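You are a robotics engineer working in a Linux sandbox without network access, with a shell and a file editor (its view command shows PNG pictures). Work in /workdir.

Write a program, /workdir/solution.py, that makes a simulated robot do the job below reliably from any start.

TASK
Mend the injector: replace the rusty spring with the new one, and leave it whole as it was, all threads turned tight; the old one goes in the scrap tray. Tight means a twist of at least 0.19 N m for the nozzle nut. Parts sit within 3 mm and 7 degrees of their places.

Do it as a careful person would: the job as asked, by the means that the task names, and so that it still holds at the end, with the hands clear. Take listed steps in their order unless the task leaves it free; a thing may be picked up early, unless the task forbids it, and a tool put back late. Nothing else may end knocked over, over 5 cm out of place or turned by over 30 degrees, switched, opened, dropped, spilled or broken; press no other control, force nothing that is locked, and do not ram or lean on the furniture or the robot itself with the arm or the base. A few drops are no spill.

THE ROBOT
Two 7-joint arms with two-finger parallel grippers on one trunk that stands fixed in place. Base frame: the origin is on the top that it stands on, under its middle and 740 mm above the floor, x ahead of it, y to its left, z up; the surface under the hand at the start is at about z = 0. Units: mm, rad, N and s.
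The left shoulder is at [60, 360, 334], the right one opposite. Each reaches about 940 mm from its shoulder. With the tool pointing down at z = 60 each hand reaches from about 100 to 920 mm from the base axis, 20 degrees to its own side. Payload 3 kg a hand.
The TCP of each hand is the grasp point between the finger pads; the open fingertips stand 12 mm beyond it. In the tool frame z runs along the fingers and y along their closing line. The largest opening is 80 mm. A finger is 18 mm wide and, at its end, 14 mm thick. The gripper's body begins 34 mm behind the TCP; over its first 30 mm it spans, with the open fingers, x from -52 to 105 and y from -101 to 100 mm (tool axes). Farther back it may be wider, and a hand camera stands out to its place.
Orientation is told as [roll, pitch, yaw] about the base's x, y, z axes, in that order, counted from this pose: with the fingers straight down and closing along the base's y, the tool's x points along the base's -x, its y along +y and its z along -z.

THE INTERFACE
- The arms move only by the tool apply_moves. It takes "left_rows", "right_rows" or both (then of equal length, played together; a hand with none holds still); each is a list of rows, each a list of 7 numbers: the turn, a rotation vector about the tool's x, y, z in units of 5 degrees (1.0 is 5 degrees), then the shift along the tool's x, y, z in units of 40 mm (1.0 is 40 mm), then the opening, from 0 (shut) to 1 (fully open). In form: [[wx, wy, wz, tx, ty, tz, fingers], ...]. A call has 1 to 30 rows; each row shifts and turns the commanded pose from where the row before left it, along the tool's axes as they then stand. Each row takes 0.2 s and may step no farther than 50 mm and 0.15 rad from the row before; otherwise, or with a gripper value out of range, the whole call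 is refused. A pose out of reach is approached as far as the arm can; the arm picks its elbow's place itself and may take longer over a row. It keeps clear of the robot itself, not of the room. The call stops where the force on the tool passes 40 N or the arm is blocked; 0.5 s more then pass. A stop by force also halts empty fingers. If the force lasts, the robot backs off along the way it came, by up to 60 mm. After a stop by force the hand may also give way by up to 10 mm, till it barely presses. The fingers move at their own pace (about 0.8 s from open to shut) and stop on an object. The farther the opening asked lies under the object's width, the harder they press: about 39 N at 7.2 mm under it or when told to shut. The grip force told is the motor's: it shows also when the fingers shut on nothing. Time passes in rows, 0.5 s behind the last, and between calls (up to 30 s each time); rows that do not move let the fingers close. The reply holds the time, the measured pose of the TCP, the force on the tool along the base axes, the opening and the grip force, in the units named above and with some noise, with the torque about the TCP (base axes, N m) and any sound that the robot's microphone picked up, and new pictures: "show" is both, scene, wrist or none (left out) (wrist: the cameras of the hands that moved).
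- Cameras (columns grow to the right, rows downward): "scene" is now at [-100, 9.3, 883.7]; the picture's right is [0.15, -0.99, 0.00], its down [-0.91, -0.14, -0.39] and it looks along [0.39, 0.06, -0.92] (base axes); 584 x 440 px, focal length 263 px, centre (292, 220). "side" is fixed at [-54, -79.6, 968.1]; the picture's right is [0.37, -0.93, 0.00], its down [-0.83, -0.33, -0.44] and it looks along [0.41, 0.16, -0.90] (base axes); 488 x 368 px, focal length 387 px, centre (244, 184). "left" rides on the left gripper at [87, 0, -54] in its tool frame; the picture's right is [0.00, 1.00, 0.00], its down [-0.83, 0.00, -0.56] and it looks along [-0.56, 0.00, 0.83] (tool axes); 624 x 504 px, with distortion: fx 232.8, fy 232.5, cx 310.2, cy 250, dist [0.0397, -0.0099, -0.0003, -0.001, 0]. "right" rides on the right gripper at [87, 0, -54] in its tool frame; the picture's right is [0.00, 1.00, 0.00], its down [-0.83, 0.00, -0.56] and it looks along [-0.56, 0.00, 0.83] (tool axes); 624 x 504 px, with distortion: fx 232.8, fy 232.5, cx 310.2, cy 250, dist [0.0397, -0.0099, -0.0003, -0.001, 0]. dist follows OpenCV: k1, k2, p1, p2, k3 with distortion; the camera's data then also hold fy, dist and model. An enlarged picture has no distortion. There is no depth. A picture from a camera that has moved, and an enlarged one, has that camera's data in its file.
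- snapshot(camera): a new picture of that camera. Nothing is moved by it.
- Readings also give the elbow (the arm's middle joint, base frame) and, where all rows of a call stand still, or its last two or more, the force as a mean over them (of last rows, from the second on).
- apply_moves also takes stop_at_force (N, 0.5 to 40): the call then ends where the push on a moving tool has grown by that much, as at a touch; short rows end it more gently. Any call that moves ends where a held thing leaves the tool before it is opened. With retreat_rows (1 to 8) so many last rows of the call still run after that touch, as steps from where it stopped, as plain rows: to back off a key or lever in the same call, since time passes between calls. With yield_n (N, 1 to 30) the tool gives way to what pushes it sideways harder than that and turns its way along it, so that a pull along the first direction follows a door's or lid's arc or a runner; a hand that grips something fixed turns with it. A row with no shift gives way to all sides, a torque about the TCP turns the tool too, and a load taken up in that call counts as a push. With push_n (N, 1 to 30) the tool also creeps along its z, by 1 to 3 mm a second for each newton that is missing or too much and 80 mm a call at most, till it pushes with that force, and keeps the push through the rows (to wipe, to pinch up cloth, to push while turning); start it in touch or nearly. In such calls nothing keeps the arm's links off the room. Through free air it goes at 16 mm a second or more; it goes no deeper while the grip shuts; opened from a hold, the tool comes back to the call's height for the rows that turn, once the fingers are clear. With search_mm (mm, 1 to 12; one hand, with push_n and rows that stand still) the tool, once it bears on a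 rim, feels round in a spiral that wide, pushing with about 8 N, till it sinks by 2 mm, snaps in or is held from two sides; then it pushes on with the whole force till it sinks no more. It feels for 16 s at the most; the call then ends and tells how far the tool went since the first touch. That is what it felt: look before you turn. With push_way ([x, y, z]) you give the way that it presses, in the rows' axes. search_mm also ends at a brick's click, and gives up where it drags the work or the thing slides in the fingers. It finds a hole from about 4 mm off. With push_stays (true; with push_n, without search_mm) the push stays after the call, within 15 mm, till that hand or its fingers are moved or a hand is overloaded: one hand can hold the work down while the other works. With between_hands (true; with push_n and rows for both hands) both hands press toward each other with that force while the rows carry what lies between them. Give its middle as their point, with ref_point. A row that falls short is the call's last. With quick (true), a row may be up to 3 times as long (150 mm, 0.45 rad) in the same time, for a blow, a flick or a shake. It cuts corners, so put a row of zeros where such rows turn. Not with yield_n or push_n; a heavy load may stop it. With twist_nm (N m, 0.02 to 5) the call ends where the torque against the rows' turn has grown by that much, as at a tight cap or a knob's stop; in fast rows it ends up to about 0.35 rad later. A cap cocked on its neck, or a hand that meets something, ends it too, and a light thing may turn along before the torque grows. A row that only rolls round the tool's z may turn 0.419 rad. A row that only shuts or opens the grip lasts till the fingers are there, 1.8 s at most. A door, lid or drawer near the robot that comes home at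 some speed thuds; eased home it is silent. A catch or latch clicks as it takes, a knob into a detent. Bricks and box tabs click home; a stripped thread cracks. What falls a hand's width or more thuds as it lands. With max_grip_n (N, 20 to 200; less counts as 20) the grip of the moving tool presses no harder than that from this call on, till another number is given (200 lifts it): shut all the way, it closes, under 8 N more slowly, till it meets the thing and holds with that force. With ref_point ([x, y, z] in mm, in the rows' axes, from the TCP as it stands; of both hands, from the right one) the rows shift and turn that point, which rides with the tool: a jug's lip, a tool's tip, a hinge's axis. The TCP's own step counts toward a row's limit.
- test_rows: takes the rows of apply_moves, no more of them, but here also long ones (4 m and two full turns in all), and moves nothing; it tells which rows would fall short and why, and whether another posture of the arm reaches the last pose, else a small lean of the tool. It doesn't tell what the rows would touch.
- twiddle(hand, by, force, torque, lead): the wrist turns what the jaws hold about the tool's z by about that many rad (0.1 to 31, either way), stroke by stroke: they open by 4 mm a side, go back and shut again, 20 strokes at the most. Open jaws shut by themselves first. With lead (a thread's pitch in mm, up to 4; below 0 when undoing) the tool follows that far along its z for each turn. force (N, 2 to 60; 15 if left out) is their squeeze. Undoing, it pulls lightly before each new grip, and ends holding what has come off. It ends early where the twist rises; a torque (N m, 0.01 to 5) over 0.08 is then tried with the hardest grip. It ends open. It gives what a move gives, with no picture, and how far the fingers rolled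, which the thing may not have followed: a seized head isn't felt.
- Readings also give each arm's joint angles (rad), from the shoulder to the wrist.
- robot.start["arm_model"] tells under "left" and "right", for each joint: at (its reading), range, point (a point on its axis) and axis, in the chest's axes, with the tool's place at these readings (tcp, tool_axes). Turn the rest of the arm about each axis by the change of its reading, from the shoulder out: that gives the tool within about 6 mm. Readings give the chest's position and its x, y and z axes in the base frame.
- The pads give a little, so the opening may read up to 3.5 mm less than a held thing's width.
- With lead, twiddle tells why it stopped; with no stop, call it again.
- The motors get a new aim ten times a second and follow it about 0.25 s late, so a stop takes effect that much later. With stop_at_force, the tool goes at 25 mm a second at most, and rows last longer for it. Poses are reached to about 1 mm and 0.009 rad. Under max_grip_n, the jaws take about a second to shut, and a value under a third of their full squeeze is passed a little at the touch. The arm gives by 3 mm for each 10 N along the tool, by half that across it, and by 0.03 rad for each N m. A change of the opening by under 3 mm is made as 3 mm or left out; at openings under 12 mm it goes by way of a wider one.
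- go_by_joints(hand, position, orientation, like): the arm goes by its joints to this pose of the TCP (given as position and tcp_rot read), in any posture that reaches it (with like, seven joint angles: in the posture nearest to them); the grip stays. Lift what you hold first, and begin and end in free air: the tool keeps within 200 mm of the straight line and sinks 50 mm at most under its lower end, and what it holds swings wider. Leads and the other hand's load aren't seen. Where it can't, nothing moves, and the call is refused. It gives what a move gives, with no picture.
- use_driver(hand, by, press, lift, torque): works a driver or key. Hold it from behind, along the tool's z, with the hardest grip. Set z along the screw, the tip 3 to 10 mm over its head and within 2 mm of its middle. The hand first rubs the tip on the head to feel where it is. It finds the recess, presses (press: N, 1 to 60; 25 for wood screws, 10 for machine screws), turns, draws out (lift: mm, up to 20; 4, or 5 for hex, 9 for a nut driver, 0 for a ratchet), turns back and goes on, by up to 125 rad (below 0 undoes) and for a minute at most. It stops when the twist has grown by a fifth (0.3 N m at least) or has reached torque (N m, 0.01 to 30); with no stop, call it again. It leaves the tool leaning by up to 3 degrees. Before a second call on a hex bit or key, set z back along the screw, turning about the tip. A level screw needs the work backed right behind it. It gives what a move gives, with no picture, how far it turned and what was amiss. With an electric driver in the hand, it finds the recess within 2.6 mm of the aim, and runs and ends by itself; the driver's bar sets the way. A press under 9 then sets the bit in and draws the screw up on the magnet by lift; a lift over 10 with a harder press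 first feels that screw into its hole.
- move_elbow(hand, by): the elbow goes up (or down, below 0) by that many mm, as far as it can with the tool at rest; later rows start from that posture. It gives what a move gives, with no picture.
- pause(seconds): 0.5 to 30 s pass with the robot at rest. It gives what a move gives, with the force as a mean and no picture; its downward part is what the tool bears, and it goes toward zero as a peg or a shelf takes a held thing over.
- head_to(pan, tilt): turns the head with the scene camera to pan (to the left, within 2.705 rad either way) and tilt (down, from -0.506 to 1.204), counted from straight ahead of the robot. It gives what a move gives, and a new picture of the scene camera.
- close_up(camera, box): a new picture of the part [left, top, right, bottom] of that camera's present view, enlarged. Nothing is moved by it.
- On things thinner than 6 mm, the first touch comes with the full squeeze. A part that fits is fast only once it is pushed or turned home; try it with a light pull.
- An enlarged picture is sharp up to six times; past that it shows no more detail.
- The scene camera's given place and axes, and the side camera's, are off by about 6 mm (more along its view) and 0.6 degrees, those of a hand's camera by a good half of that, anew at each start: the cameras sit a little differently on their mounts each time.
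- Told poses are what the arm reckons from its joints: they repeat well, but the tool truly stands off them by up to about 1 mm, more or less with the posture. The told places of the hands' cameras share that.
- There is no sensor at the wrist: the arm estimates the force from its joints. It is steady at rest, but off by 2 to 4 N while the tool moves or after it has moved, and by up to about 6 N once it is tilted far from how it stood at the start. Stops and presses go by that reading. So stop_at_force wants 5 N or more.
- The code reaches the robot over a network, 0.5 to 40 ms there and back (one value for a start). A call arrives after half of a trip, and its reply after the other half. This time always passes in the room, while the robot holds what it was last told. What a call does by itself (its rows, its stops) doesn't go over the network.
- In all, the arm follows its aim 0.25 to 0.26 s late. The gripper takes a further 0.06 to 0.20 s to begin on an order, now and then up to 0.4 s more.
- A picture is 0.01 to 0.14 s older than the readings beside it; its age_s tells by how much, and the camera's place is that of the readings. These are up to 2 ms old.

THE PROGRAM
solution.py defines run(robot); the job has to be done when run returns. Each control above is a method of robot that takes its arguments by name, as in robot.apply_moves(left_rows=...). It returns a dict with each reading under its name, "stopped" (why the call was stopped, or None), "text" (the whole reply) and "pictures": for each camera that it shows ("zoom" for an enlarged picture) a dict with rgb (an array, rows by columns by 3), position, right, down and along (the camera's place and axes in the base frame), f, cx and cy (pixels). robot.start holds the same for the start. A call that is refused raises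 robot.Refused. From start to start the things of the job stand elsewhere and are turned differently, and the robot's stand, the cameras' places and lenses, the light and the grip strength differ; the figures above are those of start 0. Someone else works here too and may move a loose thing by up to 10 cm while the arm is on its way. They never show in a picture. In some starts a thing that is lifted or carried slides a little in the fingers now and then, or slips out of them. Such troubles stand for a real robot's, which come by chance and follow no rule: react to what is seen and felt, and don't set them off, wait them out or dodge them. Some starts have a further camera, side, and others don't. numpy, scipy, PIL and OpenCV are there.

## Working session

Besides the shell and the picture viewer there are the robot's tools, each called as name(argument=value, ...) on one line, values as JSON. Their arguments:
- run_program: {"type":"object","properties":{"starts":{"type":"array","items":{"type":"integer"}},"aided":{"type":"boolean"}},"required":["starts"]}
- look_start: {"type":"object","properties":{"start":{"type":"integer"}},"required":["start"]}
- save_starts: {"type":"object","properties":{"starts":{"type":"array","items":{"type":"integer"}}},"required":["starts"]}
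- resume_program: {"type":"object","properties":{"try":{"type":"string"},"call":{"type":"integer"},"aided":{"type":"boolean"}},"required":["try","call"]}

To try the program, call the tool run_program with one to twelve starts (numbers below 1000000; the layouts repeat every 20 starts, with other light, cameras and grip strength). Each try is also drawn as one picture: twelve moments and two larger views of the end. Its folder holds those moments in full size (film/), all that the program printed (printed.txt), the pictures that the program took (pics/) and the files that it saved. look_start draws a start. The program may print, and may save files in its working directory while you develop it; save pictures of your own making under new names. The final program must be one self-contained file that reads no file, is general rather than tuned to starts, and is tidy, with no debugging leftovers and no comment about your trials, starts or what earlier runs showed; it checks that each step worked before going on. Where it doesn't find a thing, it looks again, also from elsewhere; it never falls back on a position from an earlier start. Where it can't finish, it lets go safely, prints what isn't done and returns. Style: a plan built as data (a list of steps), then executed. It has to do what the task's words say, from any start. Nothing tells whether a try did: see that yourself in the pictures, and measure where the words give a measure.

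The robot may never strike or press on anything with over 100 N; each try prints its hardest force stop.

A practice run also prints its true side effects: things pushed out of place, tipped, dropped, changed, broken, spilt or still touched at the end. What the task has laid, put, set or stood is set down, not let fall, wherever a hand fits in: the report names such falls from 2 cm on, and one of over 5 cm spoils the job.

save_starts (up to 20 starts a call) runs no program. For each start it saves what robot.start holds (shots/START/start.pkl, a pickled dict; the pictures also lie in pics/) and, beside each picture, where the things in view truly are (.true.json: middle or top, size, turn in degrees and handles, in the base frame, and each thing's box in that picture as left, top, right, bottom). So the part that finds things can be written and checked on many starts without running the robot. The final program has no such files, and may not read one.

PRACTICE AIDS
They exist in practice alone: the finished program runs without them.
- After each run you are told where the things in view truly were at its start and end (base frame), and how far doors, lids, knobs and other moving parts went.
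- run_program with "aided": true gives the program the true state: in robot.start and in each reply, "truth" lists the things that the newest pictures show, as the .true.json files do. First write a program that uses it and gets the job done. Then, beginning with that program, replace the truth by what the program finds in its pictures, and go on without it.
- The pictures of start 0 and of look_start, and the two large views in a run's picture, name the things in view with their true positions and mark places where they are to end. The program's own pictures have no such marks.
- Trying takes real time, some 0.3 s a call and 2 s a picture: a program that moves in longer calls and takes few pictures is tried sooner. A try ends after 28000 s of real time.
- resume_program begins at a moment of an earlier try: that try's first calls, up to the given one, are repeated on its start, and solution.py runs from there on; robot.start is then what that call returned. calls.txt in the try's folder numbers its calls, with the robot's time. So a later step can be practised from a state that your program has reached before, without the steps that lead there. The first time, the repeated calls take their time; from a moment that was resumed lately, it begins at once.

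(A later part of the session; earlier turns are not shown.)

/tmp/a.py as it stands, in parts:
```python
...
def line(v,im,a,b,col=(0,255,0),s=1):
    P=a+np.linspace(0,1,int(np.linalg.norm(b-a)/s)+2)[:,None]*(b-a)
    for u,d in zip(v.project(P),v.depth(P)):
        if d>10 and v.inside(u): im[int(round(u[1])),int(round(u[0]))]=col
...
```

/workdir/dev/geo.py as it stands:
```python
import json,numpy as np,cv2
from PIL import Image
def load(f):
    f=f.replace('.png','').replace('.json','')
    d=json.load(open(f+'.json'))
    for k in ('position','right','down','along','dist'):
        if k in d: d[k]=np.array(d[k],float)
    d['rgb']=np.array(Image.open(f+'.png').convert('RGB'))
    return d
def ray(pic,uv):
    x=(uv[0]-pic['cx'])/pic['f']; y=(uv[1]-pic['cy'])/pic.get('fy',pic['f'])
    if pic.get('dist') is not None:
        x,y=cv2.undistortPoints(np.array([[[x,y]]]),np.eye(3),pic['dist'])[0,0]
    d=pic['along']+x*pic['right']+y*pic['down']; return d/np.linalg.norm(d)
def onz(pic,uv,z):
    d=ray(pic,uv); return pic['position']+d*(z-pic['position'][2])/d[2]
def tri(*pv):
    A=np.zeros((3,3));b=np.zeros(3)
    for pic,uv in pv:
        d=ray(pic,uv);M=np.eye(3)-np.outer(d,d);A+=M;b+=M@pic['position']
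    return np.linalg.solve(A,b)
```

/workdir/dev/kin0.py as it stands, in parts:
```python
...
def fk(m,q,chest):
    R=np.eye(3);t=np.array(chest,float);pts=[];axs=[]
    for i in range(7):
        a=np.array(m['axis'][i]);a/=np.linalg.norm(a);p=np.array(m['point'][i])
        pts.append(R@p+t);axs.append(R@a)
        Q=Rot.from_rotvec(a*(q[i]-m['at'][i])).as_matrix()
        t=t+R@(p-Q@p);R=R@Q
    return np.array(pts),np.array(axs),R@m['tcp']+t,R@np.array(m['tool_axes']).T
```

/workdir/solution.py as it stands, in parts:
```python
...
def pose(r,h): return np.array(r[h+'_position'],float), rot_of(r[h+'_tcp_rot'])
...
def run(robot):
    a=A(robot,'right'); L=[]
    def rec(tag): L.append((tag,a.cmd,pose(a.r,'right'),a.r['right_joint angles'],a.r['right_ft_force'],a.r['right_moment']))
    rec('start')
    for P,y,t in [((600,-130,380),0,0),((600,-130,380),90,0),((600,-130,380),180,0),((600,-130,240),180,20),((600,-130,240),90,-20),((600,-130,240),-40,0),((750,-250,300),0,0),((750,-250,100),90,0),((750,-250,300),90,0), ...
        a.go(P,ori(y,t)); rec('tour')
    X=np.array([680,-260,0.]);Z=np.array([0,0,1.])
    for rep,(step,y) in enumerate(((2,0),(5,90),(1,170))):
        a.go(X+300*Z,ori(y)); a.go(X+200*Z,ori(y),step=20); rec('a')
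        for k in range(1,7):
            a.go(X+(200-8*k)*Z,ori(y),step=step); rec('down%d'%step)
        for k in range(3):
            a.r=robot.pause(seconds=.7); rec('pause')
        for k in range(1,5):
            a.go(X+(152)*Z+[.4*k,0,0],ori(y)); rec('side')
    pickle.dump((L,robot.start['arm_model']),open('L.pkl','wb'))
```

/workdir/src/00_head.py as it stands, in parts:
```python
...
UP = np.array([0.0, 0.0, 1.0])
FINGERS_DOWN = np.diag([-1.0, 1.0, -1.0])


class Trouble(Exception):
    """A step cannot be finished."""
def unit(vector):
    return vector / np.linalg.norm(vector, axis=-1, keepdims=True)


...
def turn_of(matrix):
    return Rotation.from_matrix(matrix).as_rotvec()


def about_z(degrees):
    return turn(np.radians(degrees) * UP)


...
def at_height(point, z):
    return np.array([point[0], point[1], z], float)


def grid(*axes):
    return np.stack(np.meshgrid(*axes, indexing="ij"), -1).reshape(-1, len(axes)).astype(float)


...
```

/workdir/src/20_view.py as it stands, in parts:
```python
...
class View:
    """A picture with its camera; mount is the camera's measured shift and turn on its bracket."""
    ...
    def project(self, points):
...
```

View /tmp/m1.png

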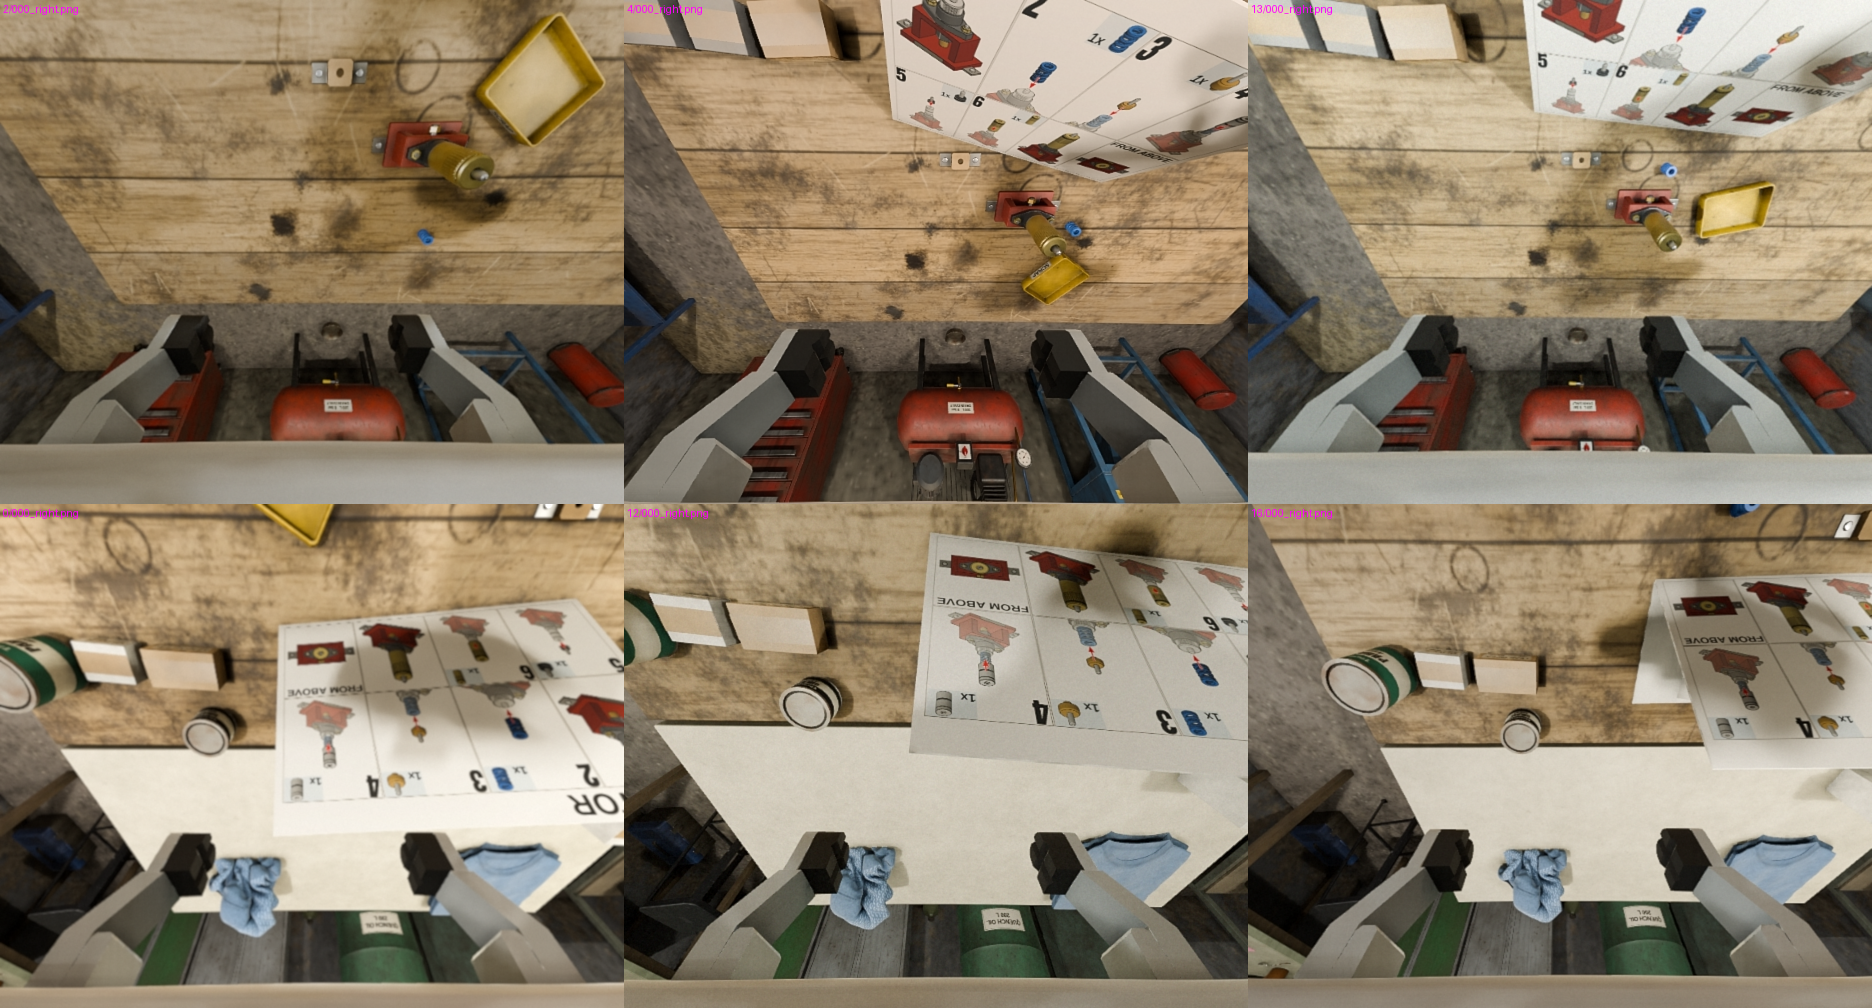

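```bash
cd /workdir; python3 - <<'E'
import sys; sys.path.insert(0,'dev')
from geo import *
for s,uv,uvb,c,yaw in ((0,(275,332),(280,122),(555,79),-86),(12,(287,248),(308,29),(493,278),-95),(16,(464,265),(408,75),(548,110),-89)):
    p=load(f'shots/{s}/pics/000_right')
    a=np.radians(yaw); ex=np.array([np.cos(a),np.sin(a),0]); ey=np.array([-np.sin(a),np.cos(a),0])
    for z in (250,255,260,265,270):
        P=onz(p,uv,z)-[*c,0]; print(s,z,(P@ex).round(1),(P@ey).round(1),end=' | ')
    P=onz(p,uvb,0)-[*c,0]; print('bottom',(P@ex).round(1),(P@ey).round(1))
E
```

```text
0 250 216.0 81.8 | 0 255 214.3 75.1 | 0 260 212.6 68.4 | 0 265 211.0 61.7 | 0 270 209.3 55.0 | bottom 211.9 -93.0
12 250 207.2 68.2 | 12 255 206.9 64.8 | 12 260 206.6 61.5 | 12 265 206.3 58.1 | 12 270 206.0 54.7 | bottom 205.0 -96.0
16 250 194.0 65.3 | 16 255 198.0 61.3 | 16 260 202.1 57.4 | 16 265 206.1 53.4 | 16 270 210.2 49.5 | bottom 203.4 -101.4
```

```bash
cd /workdir
cat > src/30_room.py <<'E'


# ---------------------------------------------------------------- kinematics and clearance

def hand_axes(poses):
    """Tool axes, as columns, of poses (x, y, z, yaw, tilt); the tilt is about the closing line."""
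    angles = poses[..., 3:].reshape(-1, 2)
    return (Rotation.from_euler("ZY", angles, degrees=True).as_matrix() @ FINGERS_DOWN).reshape(*poses.shape[:-1], 3, 3)


class Chain:
    """Kinematics of one arm, for many postures at once."""

    def __init__(self, start, hand):
        model = start["arm_model"][hand]
        chest, chest_axes = np.array(start["chest position"]), np.array(start["chest axes"])
        self.at, self.range = np.array(model["at"]), np.array(model["range"])
        self.points = chest + np.array(model["point"]) @ chest_axes
        self.axes = unit(np.array(model["axis"]) @ chest_axes)
        self.tcp = chest + np.array(model["tcp"]) @ chest_axes
        self.tool_axes = (np.array(model["tool_axes"]) @ chest_axes).T
        self.shoulder = self.points[0]
        self.side = np.sign(self.shoulder[1])

    def frames(self, joints):
        """Points and axes of the joints, and place and axes of the tool."""
        spin, shift = np.tile(np.eye(3), (len(joints), 1, 1)), np.zeros((len(joints), 3))
        points, axes = [], []
        for point, axis, angle in zip(self.points, self.axes, (joints - self.at).T):
            points.append(spin @ point + shift)
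            axes.append(spin @ axis)
            spin = spin @ Rotation.from_rotvec(angle[:, None] * axis).as_matrix()
            shift = points[-1] - spin @ point
        return np.stack(points, 1), np.stack(axes, 1), spin @ self.tcp + shift, spin @ self.tool_axes

    def follow(self, joints, paths):
        """Postures along paths (n, m, 5) by least joint motion, and the worst miss on each path."""
        joints = np.tile(joints, (len(paths), 1))
        postures, worst = [], np.zeros(len(paths))
        for poses in paths.swapaxes(0, 1):
            wanted = hand_axes(poses)
            for _ in range(3):
                points, axes, tcp, tool = self.frames(joints)
                miss = np.hstack([(poses[:, :3] - tcp) / 300, turn_of(wanted @ tool.swapaxes(1, 2))])
                rates = np.concatenate([np.cross(axes, tcp[:, None] - points) / 300, axes], 2)
                pull = np.linalg.solve(rates.swapaxes(1, 2) @ rates + 1e-3 * np.eye(6), miss[..., None])
                joints = joints + np.clip((rates @ pull)[..., 0], -0.4, 0.4)
            postures.append(joints)
            worst = np.maximum(worst, 300 * np.linalg.norm(miss, axis=1))
        return np.stack(postures, 1), worst

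    def slack(self, joints):
        """Angle left before a joint meets its end or the elbow stands straight."""
        ends = np.minimum(joints - self.range[:, 0], self.range[:, 1] - joints).min(-1)
        return np.minimum(ends, joints[..., 3] - 0.55)

    def balls(self, joints):
        """Centres (n, k, 3) and radii of balls that cover the links from the elbow to the flange."""
        points, axes, tcp, tool = self.frames(joints)
        elbow, wrist, inner, up = points[:, 3], points[:, 5], -self.side * axes[:, 5], -tool[..., 2]
        balls = [(wrist + part * (elbow - wrist), 65) for part in np.linspace(0, 1, 9)]
        balls += [(wrist + part * (elbow - wrist) + 80 * inner, 55) for part in (0, 0.12, 0.24, 0.36)]
        balls += [(tcp + 207 * up, 55), ((tcp + 207 * up + wrist) / 2, 55), (tcp + 150 * up, 50)]
        return np.stack([centre for centre, _ in balls], 1), np.array([radius for _, radius in balls])


def skin(xs, ys, zs, pitch):
    """Points on the faces of a box."""
    lines = [np.linspace(low, high, int(np.ceil((high - low) / pitch)) + 1) for low, high in (xs, ys, zs)]
    points = grid(*lines)
    return points[((points == points.min(0)) | (points == points.max(0))).any(1)]


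RIM = np.array([[np.cos(angle), np.sin(angle), 0] for angle in np.radians(np.arange(0, 360, 15))])
HAND_SKIN = np.vstack([
    skin((-20, 20), (-104, 101), (-47, -34), 14),
    skin((-24, 24), (-104, 101), (-112, -60), 26),
    skin((-52, -30), (-16, 16), (-82, -45), 16),
    [[x, y, z] for y in (-13, 0, 13) for x, z in ((45, -80), (60, -72), (72, -62), (84, -55), (95, -48), (107, -68))],
    88 * RIM - 110 * UP,
])


def finger_skin(gap):
    one = np.vstack([skin((-9, 9), (0, 14), (-5, 12), 9), skin((-10, 10), (6, 27), (-34, -20), 11)]) + [0, gap / 2, 0]
    return np.vstack([one, one * [1, -1, 1]])


@dataclass
class Block:
    """An obstacle that stands on the bench: a box with rounded corners whose front may lean back."""

    centre: np.ndarray
    top: float
    half: tuple = (0.0, 0.0)
    radius: float = 0.0
    yaw: float = 0.0
    lean: float = 0.0

    def distance(self, points):
        local = (points[..., :2] - self.centre[:2]) @ about_z(self.yaw)[:2, :2]
        back = 0.5 * self.lean * np.minimum(points[..., 2], self.top)
        along, across = np.abs(local[..., 0]) - self.half[0], np.abs(local[..., 1] - back) - self.half[1] + back
        return outside(outside(along, across) - self.radius, points[..., 2] - self.top)


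def outside(first, second):
    return np.hypot(np.maximum(first, 0), np.maximum(second, 0)) + np.minimum(np.maximum(first, second), 0)


def clearance(chain, postures, paths, tool_points, blocks):
    """Least distance along each path; what stands right under the TCP is the work, not an obstacle."""
    count, length = paths.shape[:2]
    poses = paths.reshape(-1, 5)
    turned = hand_axes(poses).swapaxes(1, 2)
    centres, radii = chain.balls(postures.reshape(-1, 7))
    hand = poses[:, None, :3] + HAND_SKIN @ turned
    points = np.hstack([centres, hand, poses[:, None, :3] + tool_points @ turned])
    radii = np.pad(radii, (0, points.shape[1] - len(radii)))
    lowest = points[..., 2] - radii
    least = lowest[:, :-len(tool_points)].min(1)
    for block in blocks:
        apart = np.linalg.norm(poses[:, :2] - block.centre[:2], axis=1) > 9
        rows, columns = np.nonzero((lowest < block.top + 40) & (apart | (block.top > 200))[:, None])
        np.minimum.at(least, rows, block.distance(points[rows, columns]) - radii[columns])
    return least.reshape(count, length).min(1)


def routes(start, goals, height):
    """Paths that go straight up to the height, across, and straight down to each goal."""
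    start = np.tile(start, (len(goals), 1))
    above = [np.column_stack([ends[:, :2], np.maximum(ends[:, 2], height), ends[:, 3:]]) for ends in (start, goals)]
    return np.stack([start, *above, goals], 1)


def sampled(corners):
    legs = [np.linspace(corners[:, leg], corners[:, leg + 1], count + 1)[1:] for leg, count in enumerate((5, 18, 9))]
    return np.concatenate(legs).swapaxes(0, 1)
E
cat > src/40_arm.py <<'E'


# ---------------------------------------------------------------- one arm

class Arm:
    """Moves one hand through poses (x, y, z, yaw, tilt) and takes pictures with its camera."""

    def __init__(self, robot, hand):
        self.robot, self.hand = robot, hand
        self.chain = Chain(robot.start, hand)
        self.reply = robot.start
        self.opening = self.gap
        self.pose = np.zeros(5)
        self.resync()
        self.lens = {key: value for key, value in robot.start["pictures"][hand].items() if key != "rgb"}
        self.lens_size = np.array(robot.start["pictures"][hand]["rgb"].shape[1::-1])
        told = View(self.lens)
        self.camera_place, self.camera_axes = (told.origin - self.position) @ self.axes, told.axes @ self.axes
        self.mount = np.zeros(6)

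    def reading(self, name):
        return np.array(self.reply[f"{self.hand}_{name}"], float)

    @property
    def position(self):
        return self.reading("position")

    @property
    def axes(self):
        return Rotation.from_euler("xyz", self.reading("tcp_rot")).as_matrix() @ FINGERS_DOWN

    @property
    def joints(self):
        return self.reading("joint angles")

    @property
    def gap(self):
        return float(self.reading("finger_gap"))

    def resync(self):
        """Take the measured pose for the commanded one."""
        self.aim = self.position, self.axes
        closing, along = self.axes[:, 1], self.axes[:, 2]
        yaw = self.pose[3] + (np.degrees(np.arctan2(-closing[0], closing[1])) - self.pose[3] + 180) % 360 - 180
        tilt = np.degrees(np.arctan2(-along @ about_z(yaw)[:, 0], -along[2]))
        self.pose = np.array([*self.position, yaw, tilt])

    def send(self, rows, **options):
        self.reply = self.robot.apply_moves(**{f"{self.hand}_rows": np.array(rows, float).tolist()}, **options)

    def still_row(self):
        return [0, 0, 0, 0, 0, 0, self.opening / 80]

    def move(self, *corners, step=40.0, **options):
        """Go along straight lines through the corners; tells whether the last one was reached."""
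        poses = [self.pose]
        for corner in corners:
            way = corner - poses[-1]
            count = np.ceil(max(np.linalg.norm(way[:3]) / step, np.linalg.norm(way[3:]) / 7.5) - 1e-3)
            poses += list(np.linspace(poses[-1], corner, int(count) + 1)[1:])
        poses = poses[1:] + [np.array(corners[-1], float)] * 2
        for first in range(0, len(poses), 30):
            rows = []
            for self.pose in poses[first:first + 30]:
                (place, axes), self.aim = self.aim, (self.pose[:3], hand_axes(self.pose))
                spin = np.degrees(turn_of(axes.T @ self.aim[1])) / 5
                rows.append([*spin, *((self.aim[0] - place) @ axes / 40), self.opening / 80])
            wrist, yaw = self.joints[6], poses[first][3]
            self.send(rows, **options)
            if self.reply["stopped"] or "out of reach" in self.reply["text"]:
                self.pose = np.array([*self.position, yaw + np.degrees(wrist - self.joints[6]), 0])
                self.resync()
                return False
        if np.linalg.norm(self.position - self.aim[0]) > 0.8:
            self.aim = self.position, self.aim[1]
        if np.linalg.norm(turn_of(self.axes.T @ self.aim[1])) > 0.012:
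            self.aim = self.aim[0], self.axes
        return True

    def raised(self, z):
        return np.array([*self.pose[:2], z, *self.pose[3:]])

    def set_fingers(self, opening):
        self.opening = opening
        self.send([self.still_row()] * 3, max_grip_n=GRIP_FORCE)

    def twiddle(self, **options):
        wrist = self.joints[6]
        self.reply = self.robot.twiddle(hand=self.hand, **options)
        self.pose[3] += np.degrees(wrist - self.joints[6])
        self.resync()

    def middle_yaw(self, point):
        """The yaw over point at which the wrist is about in the middle of its range."""
        way = point - self.chain.shoulder
        return np.degrees(np.arctan2(way[1], way[0]) - self.chain.range[6].mean())

    def stow(self):
        """Swing up and out to the arm's own side."""
        way = self.position - self.chain.shoulder
        bearing = np.degrees(np.arctan2(way[1], way[0]))
        swing = np.linspace([np.hypot(*way[:2]), bearing, max(self.pose[2], SAFE_HEIGHT)],
                            [400, 110 * self.chain.side, 640], 6)
        corners = [[*at_height(self.chain.shoulder + about_z(angle)[:, 0] * reach, z), angle, 0]
                   for reach, angle, z in swing]
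        if not self.move(*np.array(corners)):
            raise Trouble(f"the {self.hand} arm could not make way")

    def view(self, picture):
        view = View(picture, self.mount)
        told = View(picture)
        view.tool_axes = told.axes.T @ self.camera_axes
        view.tcp = told.origin - view.tool_axes @ self.camera_place
        view.gap = self.gap
        return view

    def look(self):
        return self.view(self.robot.snapshot(camera=self.hand)["pictures"][self.hand])

    def look_at(self, points):
        """An enlarged picture that holds all the points."""
        right, down, along = self.camera_axes @ self.axes.T
        lens = dict(self.lens, position=self.position + self.axes @ self.camera_place, right=right, down=down, along=along)
        pixels = View(lens, self.mount).project(points)
        half = np.clip((np.ptp(pixels, axis=0) / self.lens_size).max() / 2, 1 / 12, 0.5) * self.lens_size
        middle = np.clip((pixels.min(0) + pixels.max(0)) / 2, half, self.lens_size - half)
        box = [int(round(edge)) for edge in (*(middle - half), *(middle + half))]
        return self.view(self.robot.close_up(camera=self.hand, box=box)["pictures"]["zoom"])

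    def plan(self, goals, penalties, tool_points, blocks, hover):
        """The corners of the best free way to one of the goals, up to hover above it, and that goal's index."""
        best, corners, index = np.inf, None, None
        lowest = goals[:, 2].min() + hover
        heights = [height for height in (lowest, 130, 190, 250, 310, 370) if height >= lowest]
        for height in heights:
            ways = routes(self.pose, goals, np.maximum(height, goals[:, 2] + hover))
            paths = sampled(ways)
            postures, miss = self.chain.follow(self.joints, paths)
            slack = self.chain.slack(postures)
            slack_here = self.chain.slack(self.joints)
            fine = (miss < 1.5) & (slack.min(1) > min(0.12, slack_here - 0.02))
            if not fine.any():
                continue
            paths, postures = paths[fine], postures[fine]
            leaving, crossing, arriving = (clearance(self.chain, postures[:, leg], paths[:, leg], tool_points, blocks)
                                           for leg in (slice(0, 5), slice(5, 23), slice(23, None)))
            cost = (penalties[fine] + 0.02 * np.abs(goals[fine, 3] - self.pose[3]) + 0.03 * (height - lowest)
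                    + 60 * np.maximum(0.45 - slack[fine, -1], 0) + crowding(crossing) + crowding(arriving)
                    + crowding(np.maximum(leaving, 3)))
            cost[(crossing < 8) | (arriving < 2.5)] = np.inf
            if cost.min() < best:
                pick = cost.argmin()
                best, index, corners = cost[pick], np.nonzero(fine)[0][pick], ways[fine][pick]
                self.last_plan = dict(cost=best, height=height, cross=crossing[pick], arrive=arriving[pick],
                                      slack=slack[fine][pick].min(), end=postures[pick, -1])
                if crossing[pick] > 25:
                    break
        if corners is None:
            raise Trouble("no free way there")
        return [corners[1], corners[2], corners[3] + [0, 0, hover, 0, 0]], index


def crowding(distance):
    return 400 / np.clip(distance + 2, 1, 37) - 400 / 37
E
python3 - <<'E'
import re
s=open('/workdir/src/00_head.py').read()
s=s.replace('FINGERS_DOWN = np.diag([-1.0, 1.0, -1.0])\n','FINGERS_DOWN = np.diag([-1.0, 1.0, -1.0])\nSAFE_HEIGHT = 350.0\nGRIP_FORCE = 40\n')
open('/workdir/src/00_head.py','w').write(s)
E
cat > dev/build.py <<'E'
import sys,glob
src=''.join(open(f).read() for f in sorted(glob.glob('/workdir/src/*.py')))
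for f in sys.argv[1:]: src+='\n\n'+open(f).read()
open('/workdir/solution.py','w').write(src); compile(src,'solution.py','exec'); print('built',len(src.split('\n')),'lines')
E
cat > dev/t_survey.py <<'E'
import pickle,time
def run(robot):
    t0=time.time()
    T={t['name']:t for t in robot.start['truth'] if 'centre' in t}
    c=np.array((T.get('nozzle nut') or T['nozzle'])['centre'],float)
    arms=sorted((Arm(robot,h) for h in ('left','right')),key=lambda a:abs(np.linalg.norm((c-a.chain.shoulder)[:2])-550))
    a,idle=arms; out=dict(truth=T,start=robot.start,full=[],zoom=[],hand=a.hand)
    idle.stow(); print(a.hand,'idle',idle.joints,idle.reply[idle.hand+'_elbow'])
    out['idle']=idle.joints
    c=c+np.random.default_rng(int(robot.start['left_position'][0])).normal(0,4,3)
    m=a.middle_yaw(c)
    for dy in (-120,0,120):
        print(a.move(a.raised(max(350,a.pose[2])),np.array([c[0],c[1],350,m+dy,0])),a.joints,a.position-a.aim[0])
        r=robot.snapshot(camera=a.hand); out['full'].append(r['pictures'][a.hand])
        for t in r.get('truth') or []:
            if 'centre' in t: T.setdefault(t['name'],t)
        v=a.look_at(at_height(c,0)+skin((-35,35),(-35,35),(60,195),200)); out['zoom'].append(v.picture)
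    for dy in (120,0,-120):
        print(a.move(np.array([c[0],c[1],200,a.pose[3],0]),np.array([c[0],c[1],200,m+dy,0])),a.joints,a.position-a.aim[0])
        v=a.look_at(at_height(c,0)+skin((-25,25),(-25,25),(85,185),200)); out['zoom'].append(v.picture)
    if int(robot.start['right_position'][0])%3==0:
        for pan in (-1.7,1.7): robot.head_to(pan=pan,tilt=0.6)
    pickle.dump(out,open('survey.pkl','wb')); print('real',time.time()-t0)
E
python3 dev/build.py dev/t_survey.py
```

```text
built 529 lines
```

run_program(starts=[0,9,12,4], aided=true)

```text
start 0: the program ran to its end; ended at 33 s after 18 calls; force stops 0; side effects: none; picture: runs/013_start0/film.png
truly, at the start (base frame, mm): new spring middle [203.0, 97.0, 15.0], turned -98.0 degrees; nozzle nut middle [255.0, 80.0, 126.0], turned -90.0 degrees; scrap tray top [311.0, -98.0, 4.0], turned 152.0 degrees; leaflet middle [555.0, 79.0, 133.0], turned -86.0 degrees; carton middle [521.0, 456.0, 28.0], turned -88.0 degrees; carton middle [532.0, -281.0, 23.0], turned -93.0 degrees; grease tin middle [640.0, -268.0, 30.0], turned -89.0 degrees; cleaner spray can middle [623.0, 555.0, 100.0], turned -94.0 degrees; lapping tin middle [628.0, 467.0, 23.0], turned -91.0 degrees; scrap tray middle [311.0, -98.0, 14.0], turned 152.0 degrees; carton middle [525.0, 559.0, 23.0], turned -95.0 degrees; carton middle [525.0, -390.0, 20.0], turned -95.0 degrees
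truly, at the end (base frame, mm): new spring middle [203.0, 97.0, 15.0], turned -98.0 degrees; nozzle middle [255.0, 80.0, 164.0], turned -90.0 degrees; nozzle nut middle [255.0, 80.0, 126.0], turned -90.0 degrees; scrap tray top [311.0, -98.0, 4.0], turned 152.0 degrees; scrap tray middle [311.0, -98.0, 14.0], turned 152.0 degrees; leaflet middle [555.0, 79.0, 133.0], turned -86.0 degrees
right idle [-0.81  -0.548 -0.686  1.62  -0.365  1.936  0.358] [-54.0, 316.1, 636.9]
True [ 0.677 -0.223  0.456  2.248  0.105  1.096  1.229] [ 0.15755163 -0.05504685 -0.5       ]
True [ 0.86  -0.208  0.281  2.248  0.068  1.094 -0.838] [ 0.05755163  0.34495315 -0.3       ]
True [ 1.023 -0.199  0.127  2.246  0.028  1.094 -2.902] [ 0.25755163  0.44495315 -0.6       ]
True [ 1.009  0.019  0.148  2.426 -0.005  0.698 -2.876] [ 0.15755163  0.54495315 -0.5       ]
True [ 9.900e-01  1.700e-02  1.680e-01  2.429e+00 -2.000e-03  6.950e-01
 -7.870e-01] [0. 0. 0.]
True [ 9.700e-01  1.700e-02  1.870e-01  2.426e+00 -2.000e-03  7.000e-01
  1.312e+00] [-0.14244837  0.54495315  0.4       ]
real 22.150917768478394

start 9: the program ran to its end; ended at 36 s after 19 calls; force stops 0; side effects: none; picture: runs/013_start9/film.png
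truly, at the start (base frame, mm): new spring middle [651.0, -204.0, 15.0], turned -119.0 degrees; nozzle middle [695.0, -230.0, 164.0], turned 90.0 degrees; nozzle nut middle [695.0, -230.0, 126.0], turned 90.0 degrees; scrap tray top [662.0, -12.0, 4.0], turned -2.0 degrees; leaflet middle [458.0, -315.0, 133.0], turned 89.0 degrees; carton middle [429.0, -606.0, 28.0], turned 92.0 degrees; carton middle [418.0, 131.0, 23.0], turned 87.0 degrees; grease tin middle [310.0, 117.0, 30.0], turned 91.0 degrees; lapping tin middle [322.0, -617.0, 23.0], turned 89.0 degrees; cleaner spray can middle [327.0, -705.0, 100.0], turned 86.0 degrees
truly, at the end (base frame, mm): new spring middle [651.0, -204.0, 15.0], turned -119.0 degrees; nozzle middle [695.0, -230.0, 164.0], turned 90.0 degrees; nozzle nut middle [695.0, -230.0, 126.0], turned 90.0 degrees; scrap tray top [662.0, -12.0, 4.0], turned -2.0 degrees; leaflet middle [458.0, -315.0, 133.0], turned 89.0 degrees; scrap tray middle [662.0, -12.0, 14.0], turned -2.0 degrees
right idle [-0.613 -0.639 -0.75   1.606 -0.461  1.99   0.463] [-87.1, 326.0, 624.0]
True [ 0.066  0.307  0.157  1.618 -0.047  1.222  1.342] [-0.18255489 -0.17228996 -0.3       ]
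True [-0.112  0.325  0.368  1.613 -0.124  1.229 -0.707] [ 0.01744511  0.12771004 -0.1       ]
True [-0.309  0.36   0.606  1.611 -0.218  1.241 -2.742] [-0.08255489 -0.07228996  0.        ]
True [-0.305  0.524  0.578  1.789 -0.351  0.934 -2.656] [-0.28255489  0.12771004  0.        ]
True [-0.007  0.461  0.234  1.796 -0.131  0.901 -0.702] [ 0.41744511 -0.07228996  0.        ]
True [ 0.291  0.452 -0.096  1.798  0.054  0.897  1.274] [ 0.11744511 -0.07228996 -0.4       ]
real 22.50462508201599

start 12: the program crashed; ended at 0 s after 1 calls; force stops 0; side effects: none; picture: runs/013_start12/film.png
truly, at the start (base frame, mm): new spring middle [157.0, 228.0, 15.0], turned 114.0 degrees; nozzle nut middle [205.0, 230.0, 126.0], turned -90.0 degrees; scrap tray top [197.0, 41.0, 4.0], turned -174.0 degrees; leaflet middle [493.0, 278.0, 133.0], turned -95.0 degrees; grease tin middle [590.0, -117.0, 30.0], turned -89.0 degrees; cleaner spray can middle [573.0, 705.0, 100.0], turned -94.0 degrees; carton middle [471.0, 606.0, 28.0], turned -88.0 degrees; carton middle [482.0, -131.0, 23.0], turned -93.0 degrees; carton middle [475.0, 710.0, 23.0], turned -95.0 degrees; lapping tin middle [578.0, 617.0, 23.0], turned -91.0 degrees
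truly, at the end (base frame, mm): new spring middle [157.0, 228.0, 15.0], turned 114.0 degrees; nozzle nut middle [205.0, 230.0, 126.0], turned -90.0 degrees; scrap tray top [197.0, 41.0, 4.0], turned -174.0 degrees; leaflet middle [493.0, 278.0, 133.0], turned -95.0 degrees; grease tin middle [590.0, -117.0, 30.0], turned -89.0 degrees; cleaner spray can middle [573.0, 705.0, 100.0], turned -94.0 degrees; carton middle [471.0, 606.0, 28.0], turned -88.0 degrees; carton middle [482.0, -131.0, 23.0], turned -93.0 degrees; carton middle [475.0, 710.0, 23.0], turned -95.0 degrees; lapping tin middle [578.0, 617.0, 23.0], turned -91.0 degrees
Traceback (most recent call last):
  File "solution.py", line 513, in run
    idle.stow(); print(a.hand,'idle',idle.joints,idle.reply[idle.hand+'_elbow'])
    ~~~~~~~~~^^
  File "solution.py", line 445, in stow
    if not self.move(*np.array(corners)):
           ~~~~~~~~~^^^^^^^^^^^^^^^^^^^^
  File "solution.py", line 408, in move
    self.send(rows, **options)
    ~~~~~~~~~^^^^^^^^^^^^^^^^^
  File "solution.py", line 388, in send
    self.reply = self.robot.apply_moves(**{f"{self.hand}_rows": np.array(rows, float).tolist()}, **options)
                 ~~~~~~~~~~~~~~~~~~~~~~^^^^^^^^^^^^^^^^^^^^^^^^^^^^^^^^^^^^^^^^^^^^^^^^^^^^^^^^^^^^^^^^^^^^
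Refused: 1.00125 is not a number from 0 to 1

start 4: the program ran to its end; ended at 30 s after 17 calls; force stops 0; side effects: none; picture: runs/013_start4/film.png
truly, at the start (base frame, mm): new spring middle [644.0, -13.0, 15.0], turned -103.0 degrees; nozzle middle [595.0, -130.0, 164.0], turned 90.0 degrees; nozzle nut middle [595.0, -130.0, 126.0], turned 90.0 degrees; scrap tray top [793.0, -12.0, 4.0], turned -36.0 degrees; leaflet middle [395.0, -164.0, 133.0], turned 75.0 degrees; scrap tray middle [793.0, -12.0, 14.0], turned -36.0 degrees
truly, at the end (base frame, mm): new spring middle [644.0, -13.0, 15.0], turned -103.0 degrees; nozzle middle [595.0, -130.0, 164.0], turned 90.0 degrees; nozzle nut middle [595.0, -130.0, 126.0], turned 90.0 degrees; scrap tray top [793.0, -12.0, 4.0], turned -36.0 degrees; leaflet middle [395.0, -164.0, 133.0], turned 75.0 degrees; scrap tray middle [793.0, -12.0, 14.0], turned -36.0 degrees
right idle [-0.845 -0.527 -0.674  1.618 -0.34   1.932  0.351] [-47.0, 317.0, 640.1]
True [ 0.073  0.105  0.354  1.899 -0.044  1.141  1.342] [0. 0. 0.]
True [ 0.     0.11   0.429  1.892 -0.045  1.15  -0.749] [0. 0. 0.]
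True [-0.08   0.112  0.513  1.899 -0.061  1.147 -2.838] [-0.20385605 -0.7112789   0.        ]
True [-0.045  0.305  0.475  2.07  -0.194  0.81  -2.749] [-0.20385605 -0.7112789  -0.2       ]
True [ 0.208  0.279  0.213  2.07  -0.079  0.803 -0.731] [-0.60385605 -0.1112789   0.        ]
True [ 0.443  0.272 -0.031  2.072  0.016  0.798  1.295] [-0.30385605 -0.4112789   0.4       ]
real 18.78820490837097
```

```bash
cd /workdir; sed -i 's/self.opening = self.gap$/self.opening = 80.0/' src/40_arm.py; sed -i "s/; print(a.hand,'idle',idle.joints,idle.reply\[idle.hand+'_elbow'\])//; s/print(a.move(\(.*\)),a.joints,a.position-a.aim\[0\])/assert a.move(\1)/" dev/t_survey.py; cat dev/t_survey.py | sed -n 8,22p; python3 dev/build.py dev/t_survey.py
```

```text
    idle.stow()
    out['idle']=idle.joints
    c=c+np.random.default_rng(int(robot.start['left_position'][0])).normal(0,4,3)
    m=a.middle_yaw(c)
    for dy in (-120,0,120):
        assert a.move(a.raised(max(350,a.pose[2])),np.array([c[0],c[1],350,m+dy,0]))
        r=robot.snapshot(camera=a.hand); out['full'].append(r['pictures'][a.hand])
        for t in r.get('truth') or []:
            if 'centre' in t: T.setdefault(t['name'],t)
        v=a.look_at(at_height(c,0)+skin((-35,35),(-35,35),(60,195),200)); out['zoom'].append(v.picture)
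    for dy in (120,0,-120):
        assert a.move(np.array([c[0],c[1],200,a.pose[3],0]),np.array([c[0],c[1],200,m+dy,0]))
        v=a.look_at(at_height(c,0)+skin((-25,25),(-25,25),(85,185),200)); out['zoom'].append(v.picture)
    if int(robot.start['right_position'][0])%3==0:
        for pan in (-1.7,1.7): robot.head_to(pan=pan,tilt=0.6)
built 529 lines
```

run_program(starts=[12,1,2,3,5,6,7,8,10,11,13,14], aided=true)

```text
start 12: the program crashed; ended at 8 s after 2 calls; force stops 0; side effects: none; picture: runs/014_start12/film.png
truly, at the start (base frame, mm): new spring middle [157.0, 228.0, 15.0], turned 114.0 degrees; nozzle nut middle [205.0, 230.0, 126.0], turned -90.0 degrees; scrap tray top [197.0, 41.0, 4.0], turned -174.0 degrees; leaflet middle [493.0, 278.0, 133.0], turned -95.0 degrees; grease tin middle [590.0, -117.0, 30.0], turned -89.0 degrees; cleaner spray can middle [573.0, 705.0, 100.0], turned -94.0 degrees; carton middle [471.0, 606.0, 28.0], turned -88.0 degrees; carton middle [482.0, -131.0, 23.0], turned -93.0 degrees; carton middle [475.0, 710.0, 23.0], turned -95.0 degrees; lapping tin middle [578.0, 617.0, 23.0], turned -91.0 degrees
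truly, at the end (base frame, mm): new spring middle [157.0, 228.0, 15.0], turned 114.0 degrees; nozzle middle [205.0, 230.0, 164.0], turned -90.0 degrees; nozzle nut middle [205.0, 230.0, 126.0], turned -90.0 degrees; scrap tray top [197.0, 41.0, 4.0], turned -174.0 degrees; leaflet middle [493.0, 278.0, 133.0], turned -95.0 degrees; scrap tray middle [197.0, 41.0, 14.0], turned -174.0 degrees
Traceback (most recent call last):
  File "solution.py", line 518, in run
    assert a.move(a.raised(max(350,a.pose[2])),np.array([c[0],c[1],350,m+dy,0]))
           ~~~~~~^^^^^^^^^^^^^^^^^^^^^^^^^^^^^^^^^^^^^^^^^^^^^^^^^^^^^^^^^^^^^^^
AssertionError

start 1: the program ran to its end; ended at 31 s after 17 calls; force stops 0; side effects: none; picture: runs/014_start1/film.png
truly, at the start (base frame, mm): new spring middle [219.0, 96.0, 15.0], turned -113.0 degrees; nozzle nut middle [305.0, 30.0, 126.0], turned -90.0 degrees; scrap tray top [214.0, -103.0, 4.0], turned -9.0 degrees; leaflet middle [562.0, 99.0, 133.0], turned -97.0 degrees; grease tin middle [690.0, -317.0, 30.0], turned -89.0 degrees; carton middle [571.0, 406.0, 28.0], turned -88.0 degrees; carton middle [582.0, -331.0, 23.0], turned -93.0 degrees; cleaner spray can middle [673.0, 505.0, 100.0], turned -94.0 degrees; lapping tin middle [678.0, 417.0, 23.0], turned -91.0 degrees; carton middle [575.0, -440.0, 20.0], turned -95.0 degrees; carton middle [575.0, 510.0, 23.0], turned -95.0 degrees
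truly, at the end (base frame, mm): new spring middle [219.0, 96.0, 15.0], turned -113.0 degrees; nozzle middle [305.0, 30.0, 164.0], turned -90.0 degrees; nozzle nut middle [305.0, 30.0, 126.0], turned -90.0 degrees; scrap tray top [214.0, -103.0, 4.0], turned -9.0 degrees; scrap tray middle [214.0, -103.0, 14.0], turned -9.0 degrees; leaflet middle [562.0, 99.0, 133.0], turned -97.0 degrees
real 20.467023134231567

start 2: the program ran to its end; ended at 36 s after 19 calls; force stops 0; side effects: none; picture: runs/014_start2/film.png
truly, at the start (base frame, mm): new spring middle [766.0, -77.0, 15.0], turned 95.0 degrees; nozzle middle [595.0, -130.0, 164.0], turned 90.0 degrees; nozzle nut middle [595.0, -130.0, 126.0], turned 90.0 degrees; scrap tray top [521.0, 12.0, 4.0], turned 55.0 degrees; scrap tray middle [521.0, 12.0, 14.0], turned 55.0 degrees; leaflet middle [309.0, -225.0, 133.0], turned 93.0 degrees; carton middle [318.0, 231.0, 23.0], turned 87.0 degrees
truly, at the end (base frame, mm): new spring middle [766.0, -77.0, 15.0], turned 95.0 degrees; nozzle middle [595.0, -130.0, 164.0], turned 90.0 degrees; nozzle nut middle [595.0, -130.0, 126.0], turned 90.0 degrees; scrap tray top [521.0, 12.0, 4.0], turned 55.0 degrees; scrap tray middle [521.0, 12.0, 14.0], turned 55.0 degrees; leaflet middle [309.0, -225.0, 133.0], turned 93.0 degrees
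real 24.010631561279297

start 3: the program ran to its end; ended at 30 s after 17 calls; force stops 0; side effects: none; picture: runs/014_start3/film.png
truly, at the start (base frame, mm): new spring middle [551.0, -229.0, 15.0], turned 8.0 degrees; nozzle middle [595.0, -130.0, 164.0], turned 90.0 degrees; nozzle nut middle [595.0, -130.0, 126.0], turned 90.0 degrees; scrap tray top [661.0, 150.0, 4.0], turned 121.0 degrees; scrap tray middle [661.0, 150.0, 14.0], turned 121.0 degrees; leaflet middle [334.0, -104.0, 133.0], turned 75.0 degrees
truly, at the end (base frame, mm): new spring middle [551.0, -229.0, 15.0], turned 8.0 degrees; nozzle middle [595.0, -130.0, 164.0], turned 90.0 degrees; nozzle nut middle [595.0, -130.0, 126.0], turned 90.0 degrees; scrap tray top [661.0, 150.0, 4.0], turned 121.0 degrees; leaflet middle [334.0, -104.0, 133.0], turned 75.0 degrees; scrap tray middle [661.0, 150.0, 14.0], turned 121.0 degrees
real 22.139326095581055

start 5: the program ran to its end; ended at 32 s after 18 calls; force stops 0; side effects: none; picture: runs/014_start5/film.png
truly, at the start (base frame, mm): new spring middle [346.0, 55.0, 15.0], turned -109.0 degrees; nozzle middle [305.0, 130.0, 164.0], turned -90.0 degrees; nozzle nut middle [305.0, 130.0, 126.0], turned -90.0 degrees; scrap tray top [303.0, -90.0, 4.0], turned 133.0 degrees; carton middle [571.0, 506.0, 28.0], turned -88.0 degrees; leaflet middle [601.0, 149.0, 133.0], turned -90.0 degrees; carton middle [582.0, -231.0, 23.0], turned -93.0 degrees; cleaner spray can middle [673.0, 605.0, 100.0], turned -94.0 degrees; grease tin middle [690.0, -217.0, 30.0], turned -89.0 degrees; carton middle [575.0, 610.0, 23.0], turned -95.0 degrees; lapping tin middle [678.0, 517.0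, 23.0], turned -91.0 degrees; scrap tray middle [303.0, -90.0, 14.0], turned 133.0 degrees; carton middle [575.0, -340.0, 20.0], turned -95.0 degrees
truly, at the end (base frame, mm): new spring middle [346.0, 55.0, 15.0], turned -109.0 degrees; nozzle middle [305.0, 130.0, 164.0], turned -90.0 degrees; nozzle nut middle [305.0, 130.0, 126.0], turned -90.0 degrees; scrap tray top [303.0, -90.0, 4.0], turned 133.0 degrees; scrap tray middle [303.0, -90.0, 14.0], turned 133.0 degrees; leaflet middle [601.0, 149.0, 133.0], turned -90.0 degrees
real 20.295349597930908

start 6: the program ran to its end; ended at 35 s after 19 calls; force stops 0; side effects: none; picture: runs/014_start6/film.png
truly, at the start (base frame, mm): new spring middle [336.0, -70.0, 15.0], turned -74.0 degrees; nozzle middle [305.0, 30.0, 164.0], turned -90.0 degrees; nozzle nut middle [305.0, 30.0, 126.0], turned -90.0 degrees; scrap tray top [155.0, -59.0, 4.0], turned -124.0 degrees; carton middle [582.0, -331.0, 23.0], turned -93.0 degrees; grease tin middle [690.0, -317.0, 30.0], turned -89.0 degrees; carton middle [575.0, -440.0, 20.0], turned -95.0 degrees; cleaner spray can middle [673.0, 505.0, 100.0], turned -94.0 degrees; carton middle [571.0, 406.0, 28.0], turned -88.0 degrees; paraffin tin middle [586.0, -542.0, 48.0], turned -88.0 degrees; lapping tin middle [678.0, 417.0, 23.0], turned -91.0 degrees; leaflet middle [519.0, -20.0, 133.0], turned -97.0 degrees
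truly, at the end (base frame, mm): new spring middle [336.0, -70.0, 15.0], turned -74.0 degrees; nozzle middle [305.0, 30.0, 164.0], turned -90.0 degrees; nozzle nut middle [305.0, 30.0, 126.0], turned -90.0 degrees; scrap tray top [155.0, -59.0, 4.0], turned -124.0 degrees; leaflet middle [519.0, -20.0, 133.0], turned -97.0 degrees; scrap tray middle [155.0, -59.0, 14.0], turned -124.0 degrees
real 21.63106656074524

start 7: the program ran to its end; ended at 35 s after 19 calls; force stops 0; side effects: none; picture: runs/014_start7/film.png
truly, at the start (base frame, mm): new spring middle [617.0, 44.0, 15.0], turned -22.0 degrees; nozzle middle [595.0, -130.0, 164.0], turned 90.0 degrees; nozzle nut middle [595.0, -130.0, 126.0], turned 90.0 degrees; scrap tray top [727.0, -188.0, 4.0], turned 95.0 degrees; leaflet middle [336.0, -184.0, 133.0], turned 83.0 degrees
truly, at the end (base frame, mm): new spring middle [617.0, 44.0, 15.0], turned -22.0 degrees; nozzle middle [595.0, -130.0, 164.0], turned 90.0 degrees; nozzle nut middle [595.0, -130.0, 126.0], turned 90.0 degrees; scrap tray top [727.0, -188.0, 4.0], turned 95.0 degrees; scrap tray middle [727.0, -188.0, 14.0], turned 95.0 degrees; leaflet middle [336.0, -184.0, 133.0], turned 83.0 degrees
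real 23.398728609085083

start 8: the program ran to its end; ended at 30 s after 17 calls; force stops 0; side effects: none; picture: runs/014_start8/film.png
truly, at the start (base frame, mm): new spring middle [735.0, -49.0, 15.0], turned -85.0 degrees; nozzle middle [595.0, -130.0, 164.0], turned 90.0 degrees; nozzle nut middle [595.0, -130.0, 126.0], turned 90.0 degrees; scrap tray top [521.0, 104.0, 4.0], turned 127.0 degrees; leaflet middle [307.0, -163.0, 133.0], turned 83.0 degrees; scrap tray middle [521.0, 104.0, 14.0], turned 127.0 degrees; carton middle [329.0, -506.0, 28.0], turned 92.0 degrees
truly, at the end (base frame, mm): new spring middle [735.0, -49.0, 15.0], turned -85.0 degrees; nozzle middle [595.0, -130.0, 164.0], turned 90.0 degrees; nozzle nut middle [595.0, -130.0, 126.0], turned 90.0 degrees; scrap tray top [521.0, 104.0, 4.0], turned 127.0 degrees; leaflet middle [307.0, -163.0, 133.0], turned 83.0 degrees; scrap tray middle [521.0, 104.0, 14.0], turned 127.0 degrees
real 19.680489778518677

start 10: the program ran to its end; ended at 32 s after 18 calls; force stops 0; side effects: none; picture: runs/014_start10/film.png
truly, at the start (base frame, mm): new spring middle [261.0, 40.0, 15.0], turned 51.0 degrees; nozzle middle [305.0, 130.0, 164.0], turned -90.0 degrees; nozzle nut middle [305.0, 130.0, 126.0], turned -90.0 degrees; scrap tray top [273.0, -106.0, 4.0], turned -72.0 degrees; leaflet middle [558.0, 157.0, 133.0], turned -101.0 degrees; carton middle [571.0, 506.0, 28.0], turned -88.0 degrees; cleaner spray can middle [673.0, 605.0, 100.0], turned -94.0 degrees; carton middle [575.0, 609.0, 23.0], turned -95.0 degrees; lapping tin middle [678.0, 517.0, 23.0], turned -91.0 degrees
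truly, at the end (base frame, mm): new spring middle [261.0, 40.0, 15.0], turned 51.0 degrees; nozzle middle [305.0, 130.0, 164.0], turned -90.0 degrees; nozzle nut middle [305.0, 130.0, 126.0], turned -90.0 degrees; scrap tray top [273.0, -106.0, 4.0], turned -72.0 degrees; leaflet middle [558.0, 157.0, 133.0], turned -101.0 degrees; scrap tray middle [273.0, -106.0, 14.0], turned -72.0 degrees
real 21.369810581207275

start 11: the program ran to its end; ended at 36 s after 19 calls; force stops 0; side effects: none; picture: runs/014_start11/film.png
truly, at the start (base frame, mm): new spring middle [719.0, -77.0, 15.0], turned -63.0 degrees; nozzle middle [595.0, -130.0, 164.0], turned 90.0 degrees; nozzle nut middle [595.0, -130.0, 126.0], turned 90.0 degrees; scrap tray top [703.0, -199.0, 4.0], turned 100.0 degrees; carton middle [329.0, -506.0, 28.0], turned 92.0 degrees; leaflet middle [329.0, -98.0, 133.0], turned 95.0 degrees
truly, at the end (base frame, mm): new spring middle [719.0, -77.0, 15.0], turned -63.0 degrees; nozzle middle [595.0, -130.0, 164.0], turned 90.0 degrees; nozzle nut middle [595.0, -130.0, 126.0], turned 90.0 degrees; scrap tray top [703.0, -199.0, 4.0], turned 100.0 degrees; scrap tray middle [703.0, -199.0, 14.0], turned 100.0 degrees; leaflet middle [329.0, -98.0, 133.0], turned 95.0 degrees
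real 24.584491729736328

start 13: the program ran to its end; ended at 29 s after 17 calls; force stops 0; side effects: none; picture: runs/014_start13/film.png
truly, at the start (base frame, mm): new spring middle [517.0, -97.0, 15.0], turned 137.0 degrees; nozzle middle [595.0, -130.0, 164.0], turned 90.0 degrees; nozzle nut middle [595.0, -130.0, 126.0], turned 90.0 degrees; scrap tray top [606.0, 63.0, 4.0], turned 104.0 degrees; scrap tray middle [606.0, 63.0, 14.0], turned 104.0 degrees; leaflet middle [346.0, -140.0, 133.0], turned 84.0 degrees
truly, at the end (base frame, mm): new spring middle [517.0, -97.0, 15.0], turned 137.0 degrees; nozzle middle [595.0, -130.0, 164.0], turned 90.0 degrees; nozzle nut middle [595.0, -130.0, 126.0], turned 90.0 degrees; scrap tray top [606.0, 63.0, 4.0], turned 104.0 degrees; leaflet middle [346.0, -140.0, 133.0], turned 84.0 degrees; scrap tray middle [606.0, 63.0, 14.0], turned 104.0 degrees
real 19.62327265739441

start 14: the program ran to its end; ended at 30 s after 17 calls; force stops 0; side effects: none; picture: runs/014_start14/film.png
truly, at the start (base frame, mm): new spring middle [706.0, -159.0, 15.0], turned -75.0 degrees; nozzle middle [595.0, -130.0, 164.0], turned 90.0 degrees; nozzle nut middle [595.0, -130.0, 126.0], turned 90.0 degrees; scrap tray top [492.0, 128.0, 4.0], turned 53.0 degrees; leaflet middle [347.0, -190.0, 133.0], turned 88.0 degrees; scrap tray middle [492.0, 128.0, 14.0], turned 53.0 degrees
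truly, at the end (base frame, mm): new spring middle [706.0, -159.0, 15.0], turned -75.0 degrees; nozzle middle [595.0, -130.0, 164.0], turned 90.0 degrees; nozzle nut middle [595.0, -130.0, 126.0], turned 90.0 degrees; scrap tray top [492.0, 128.0, 4.0], turned 53.0 degrees; leaflet middle [347.0, -190.0, 133.0], turned 88.0 degrees; scrap tray middle [492.0, 128.0, 14.0], turned 53.0 degrees
real 21.692567586898804
```

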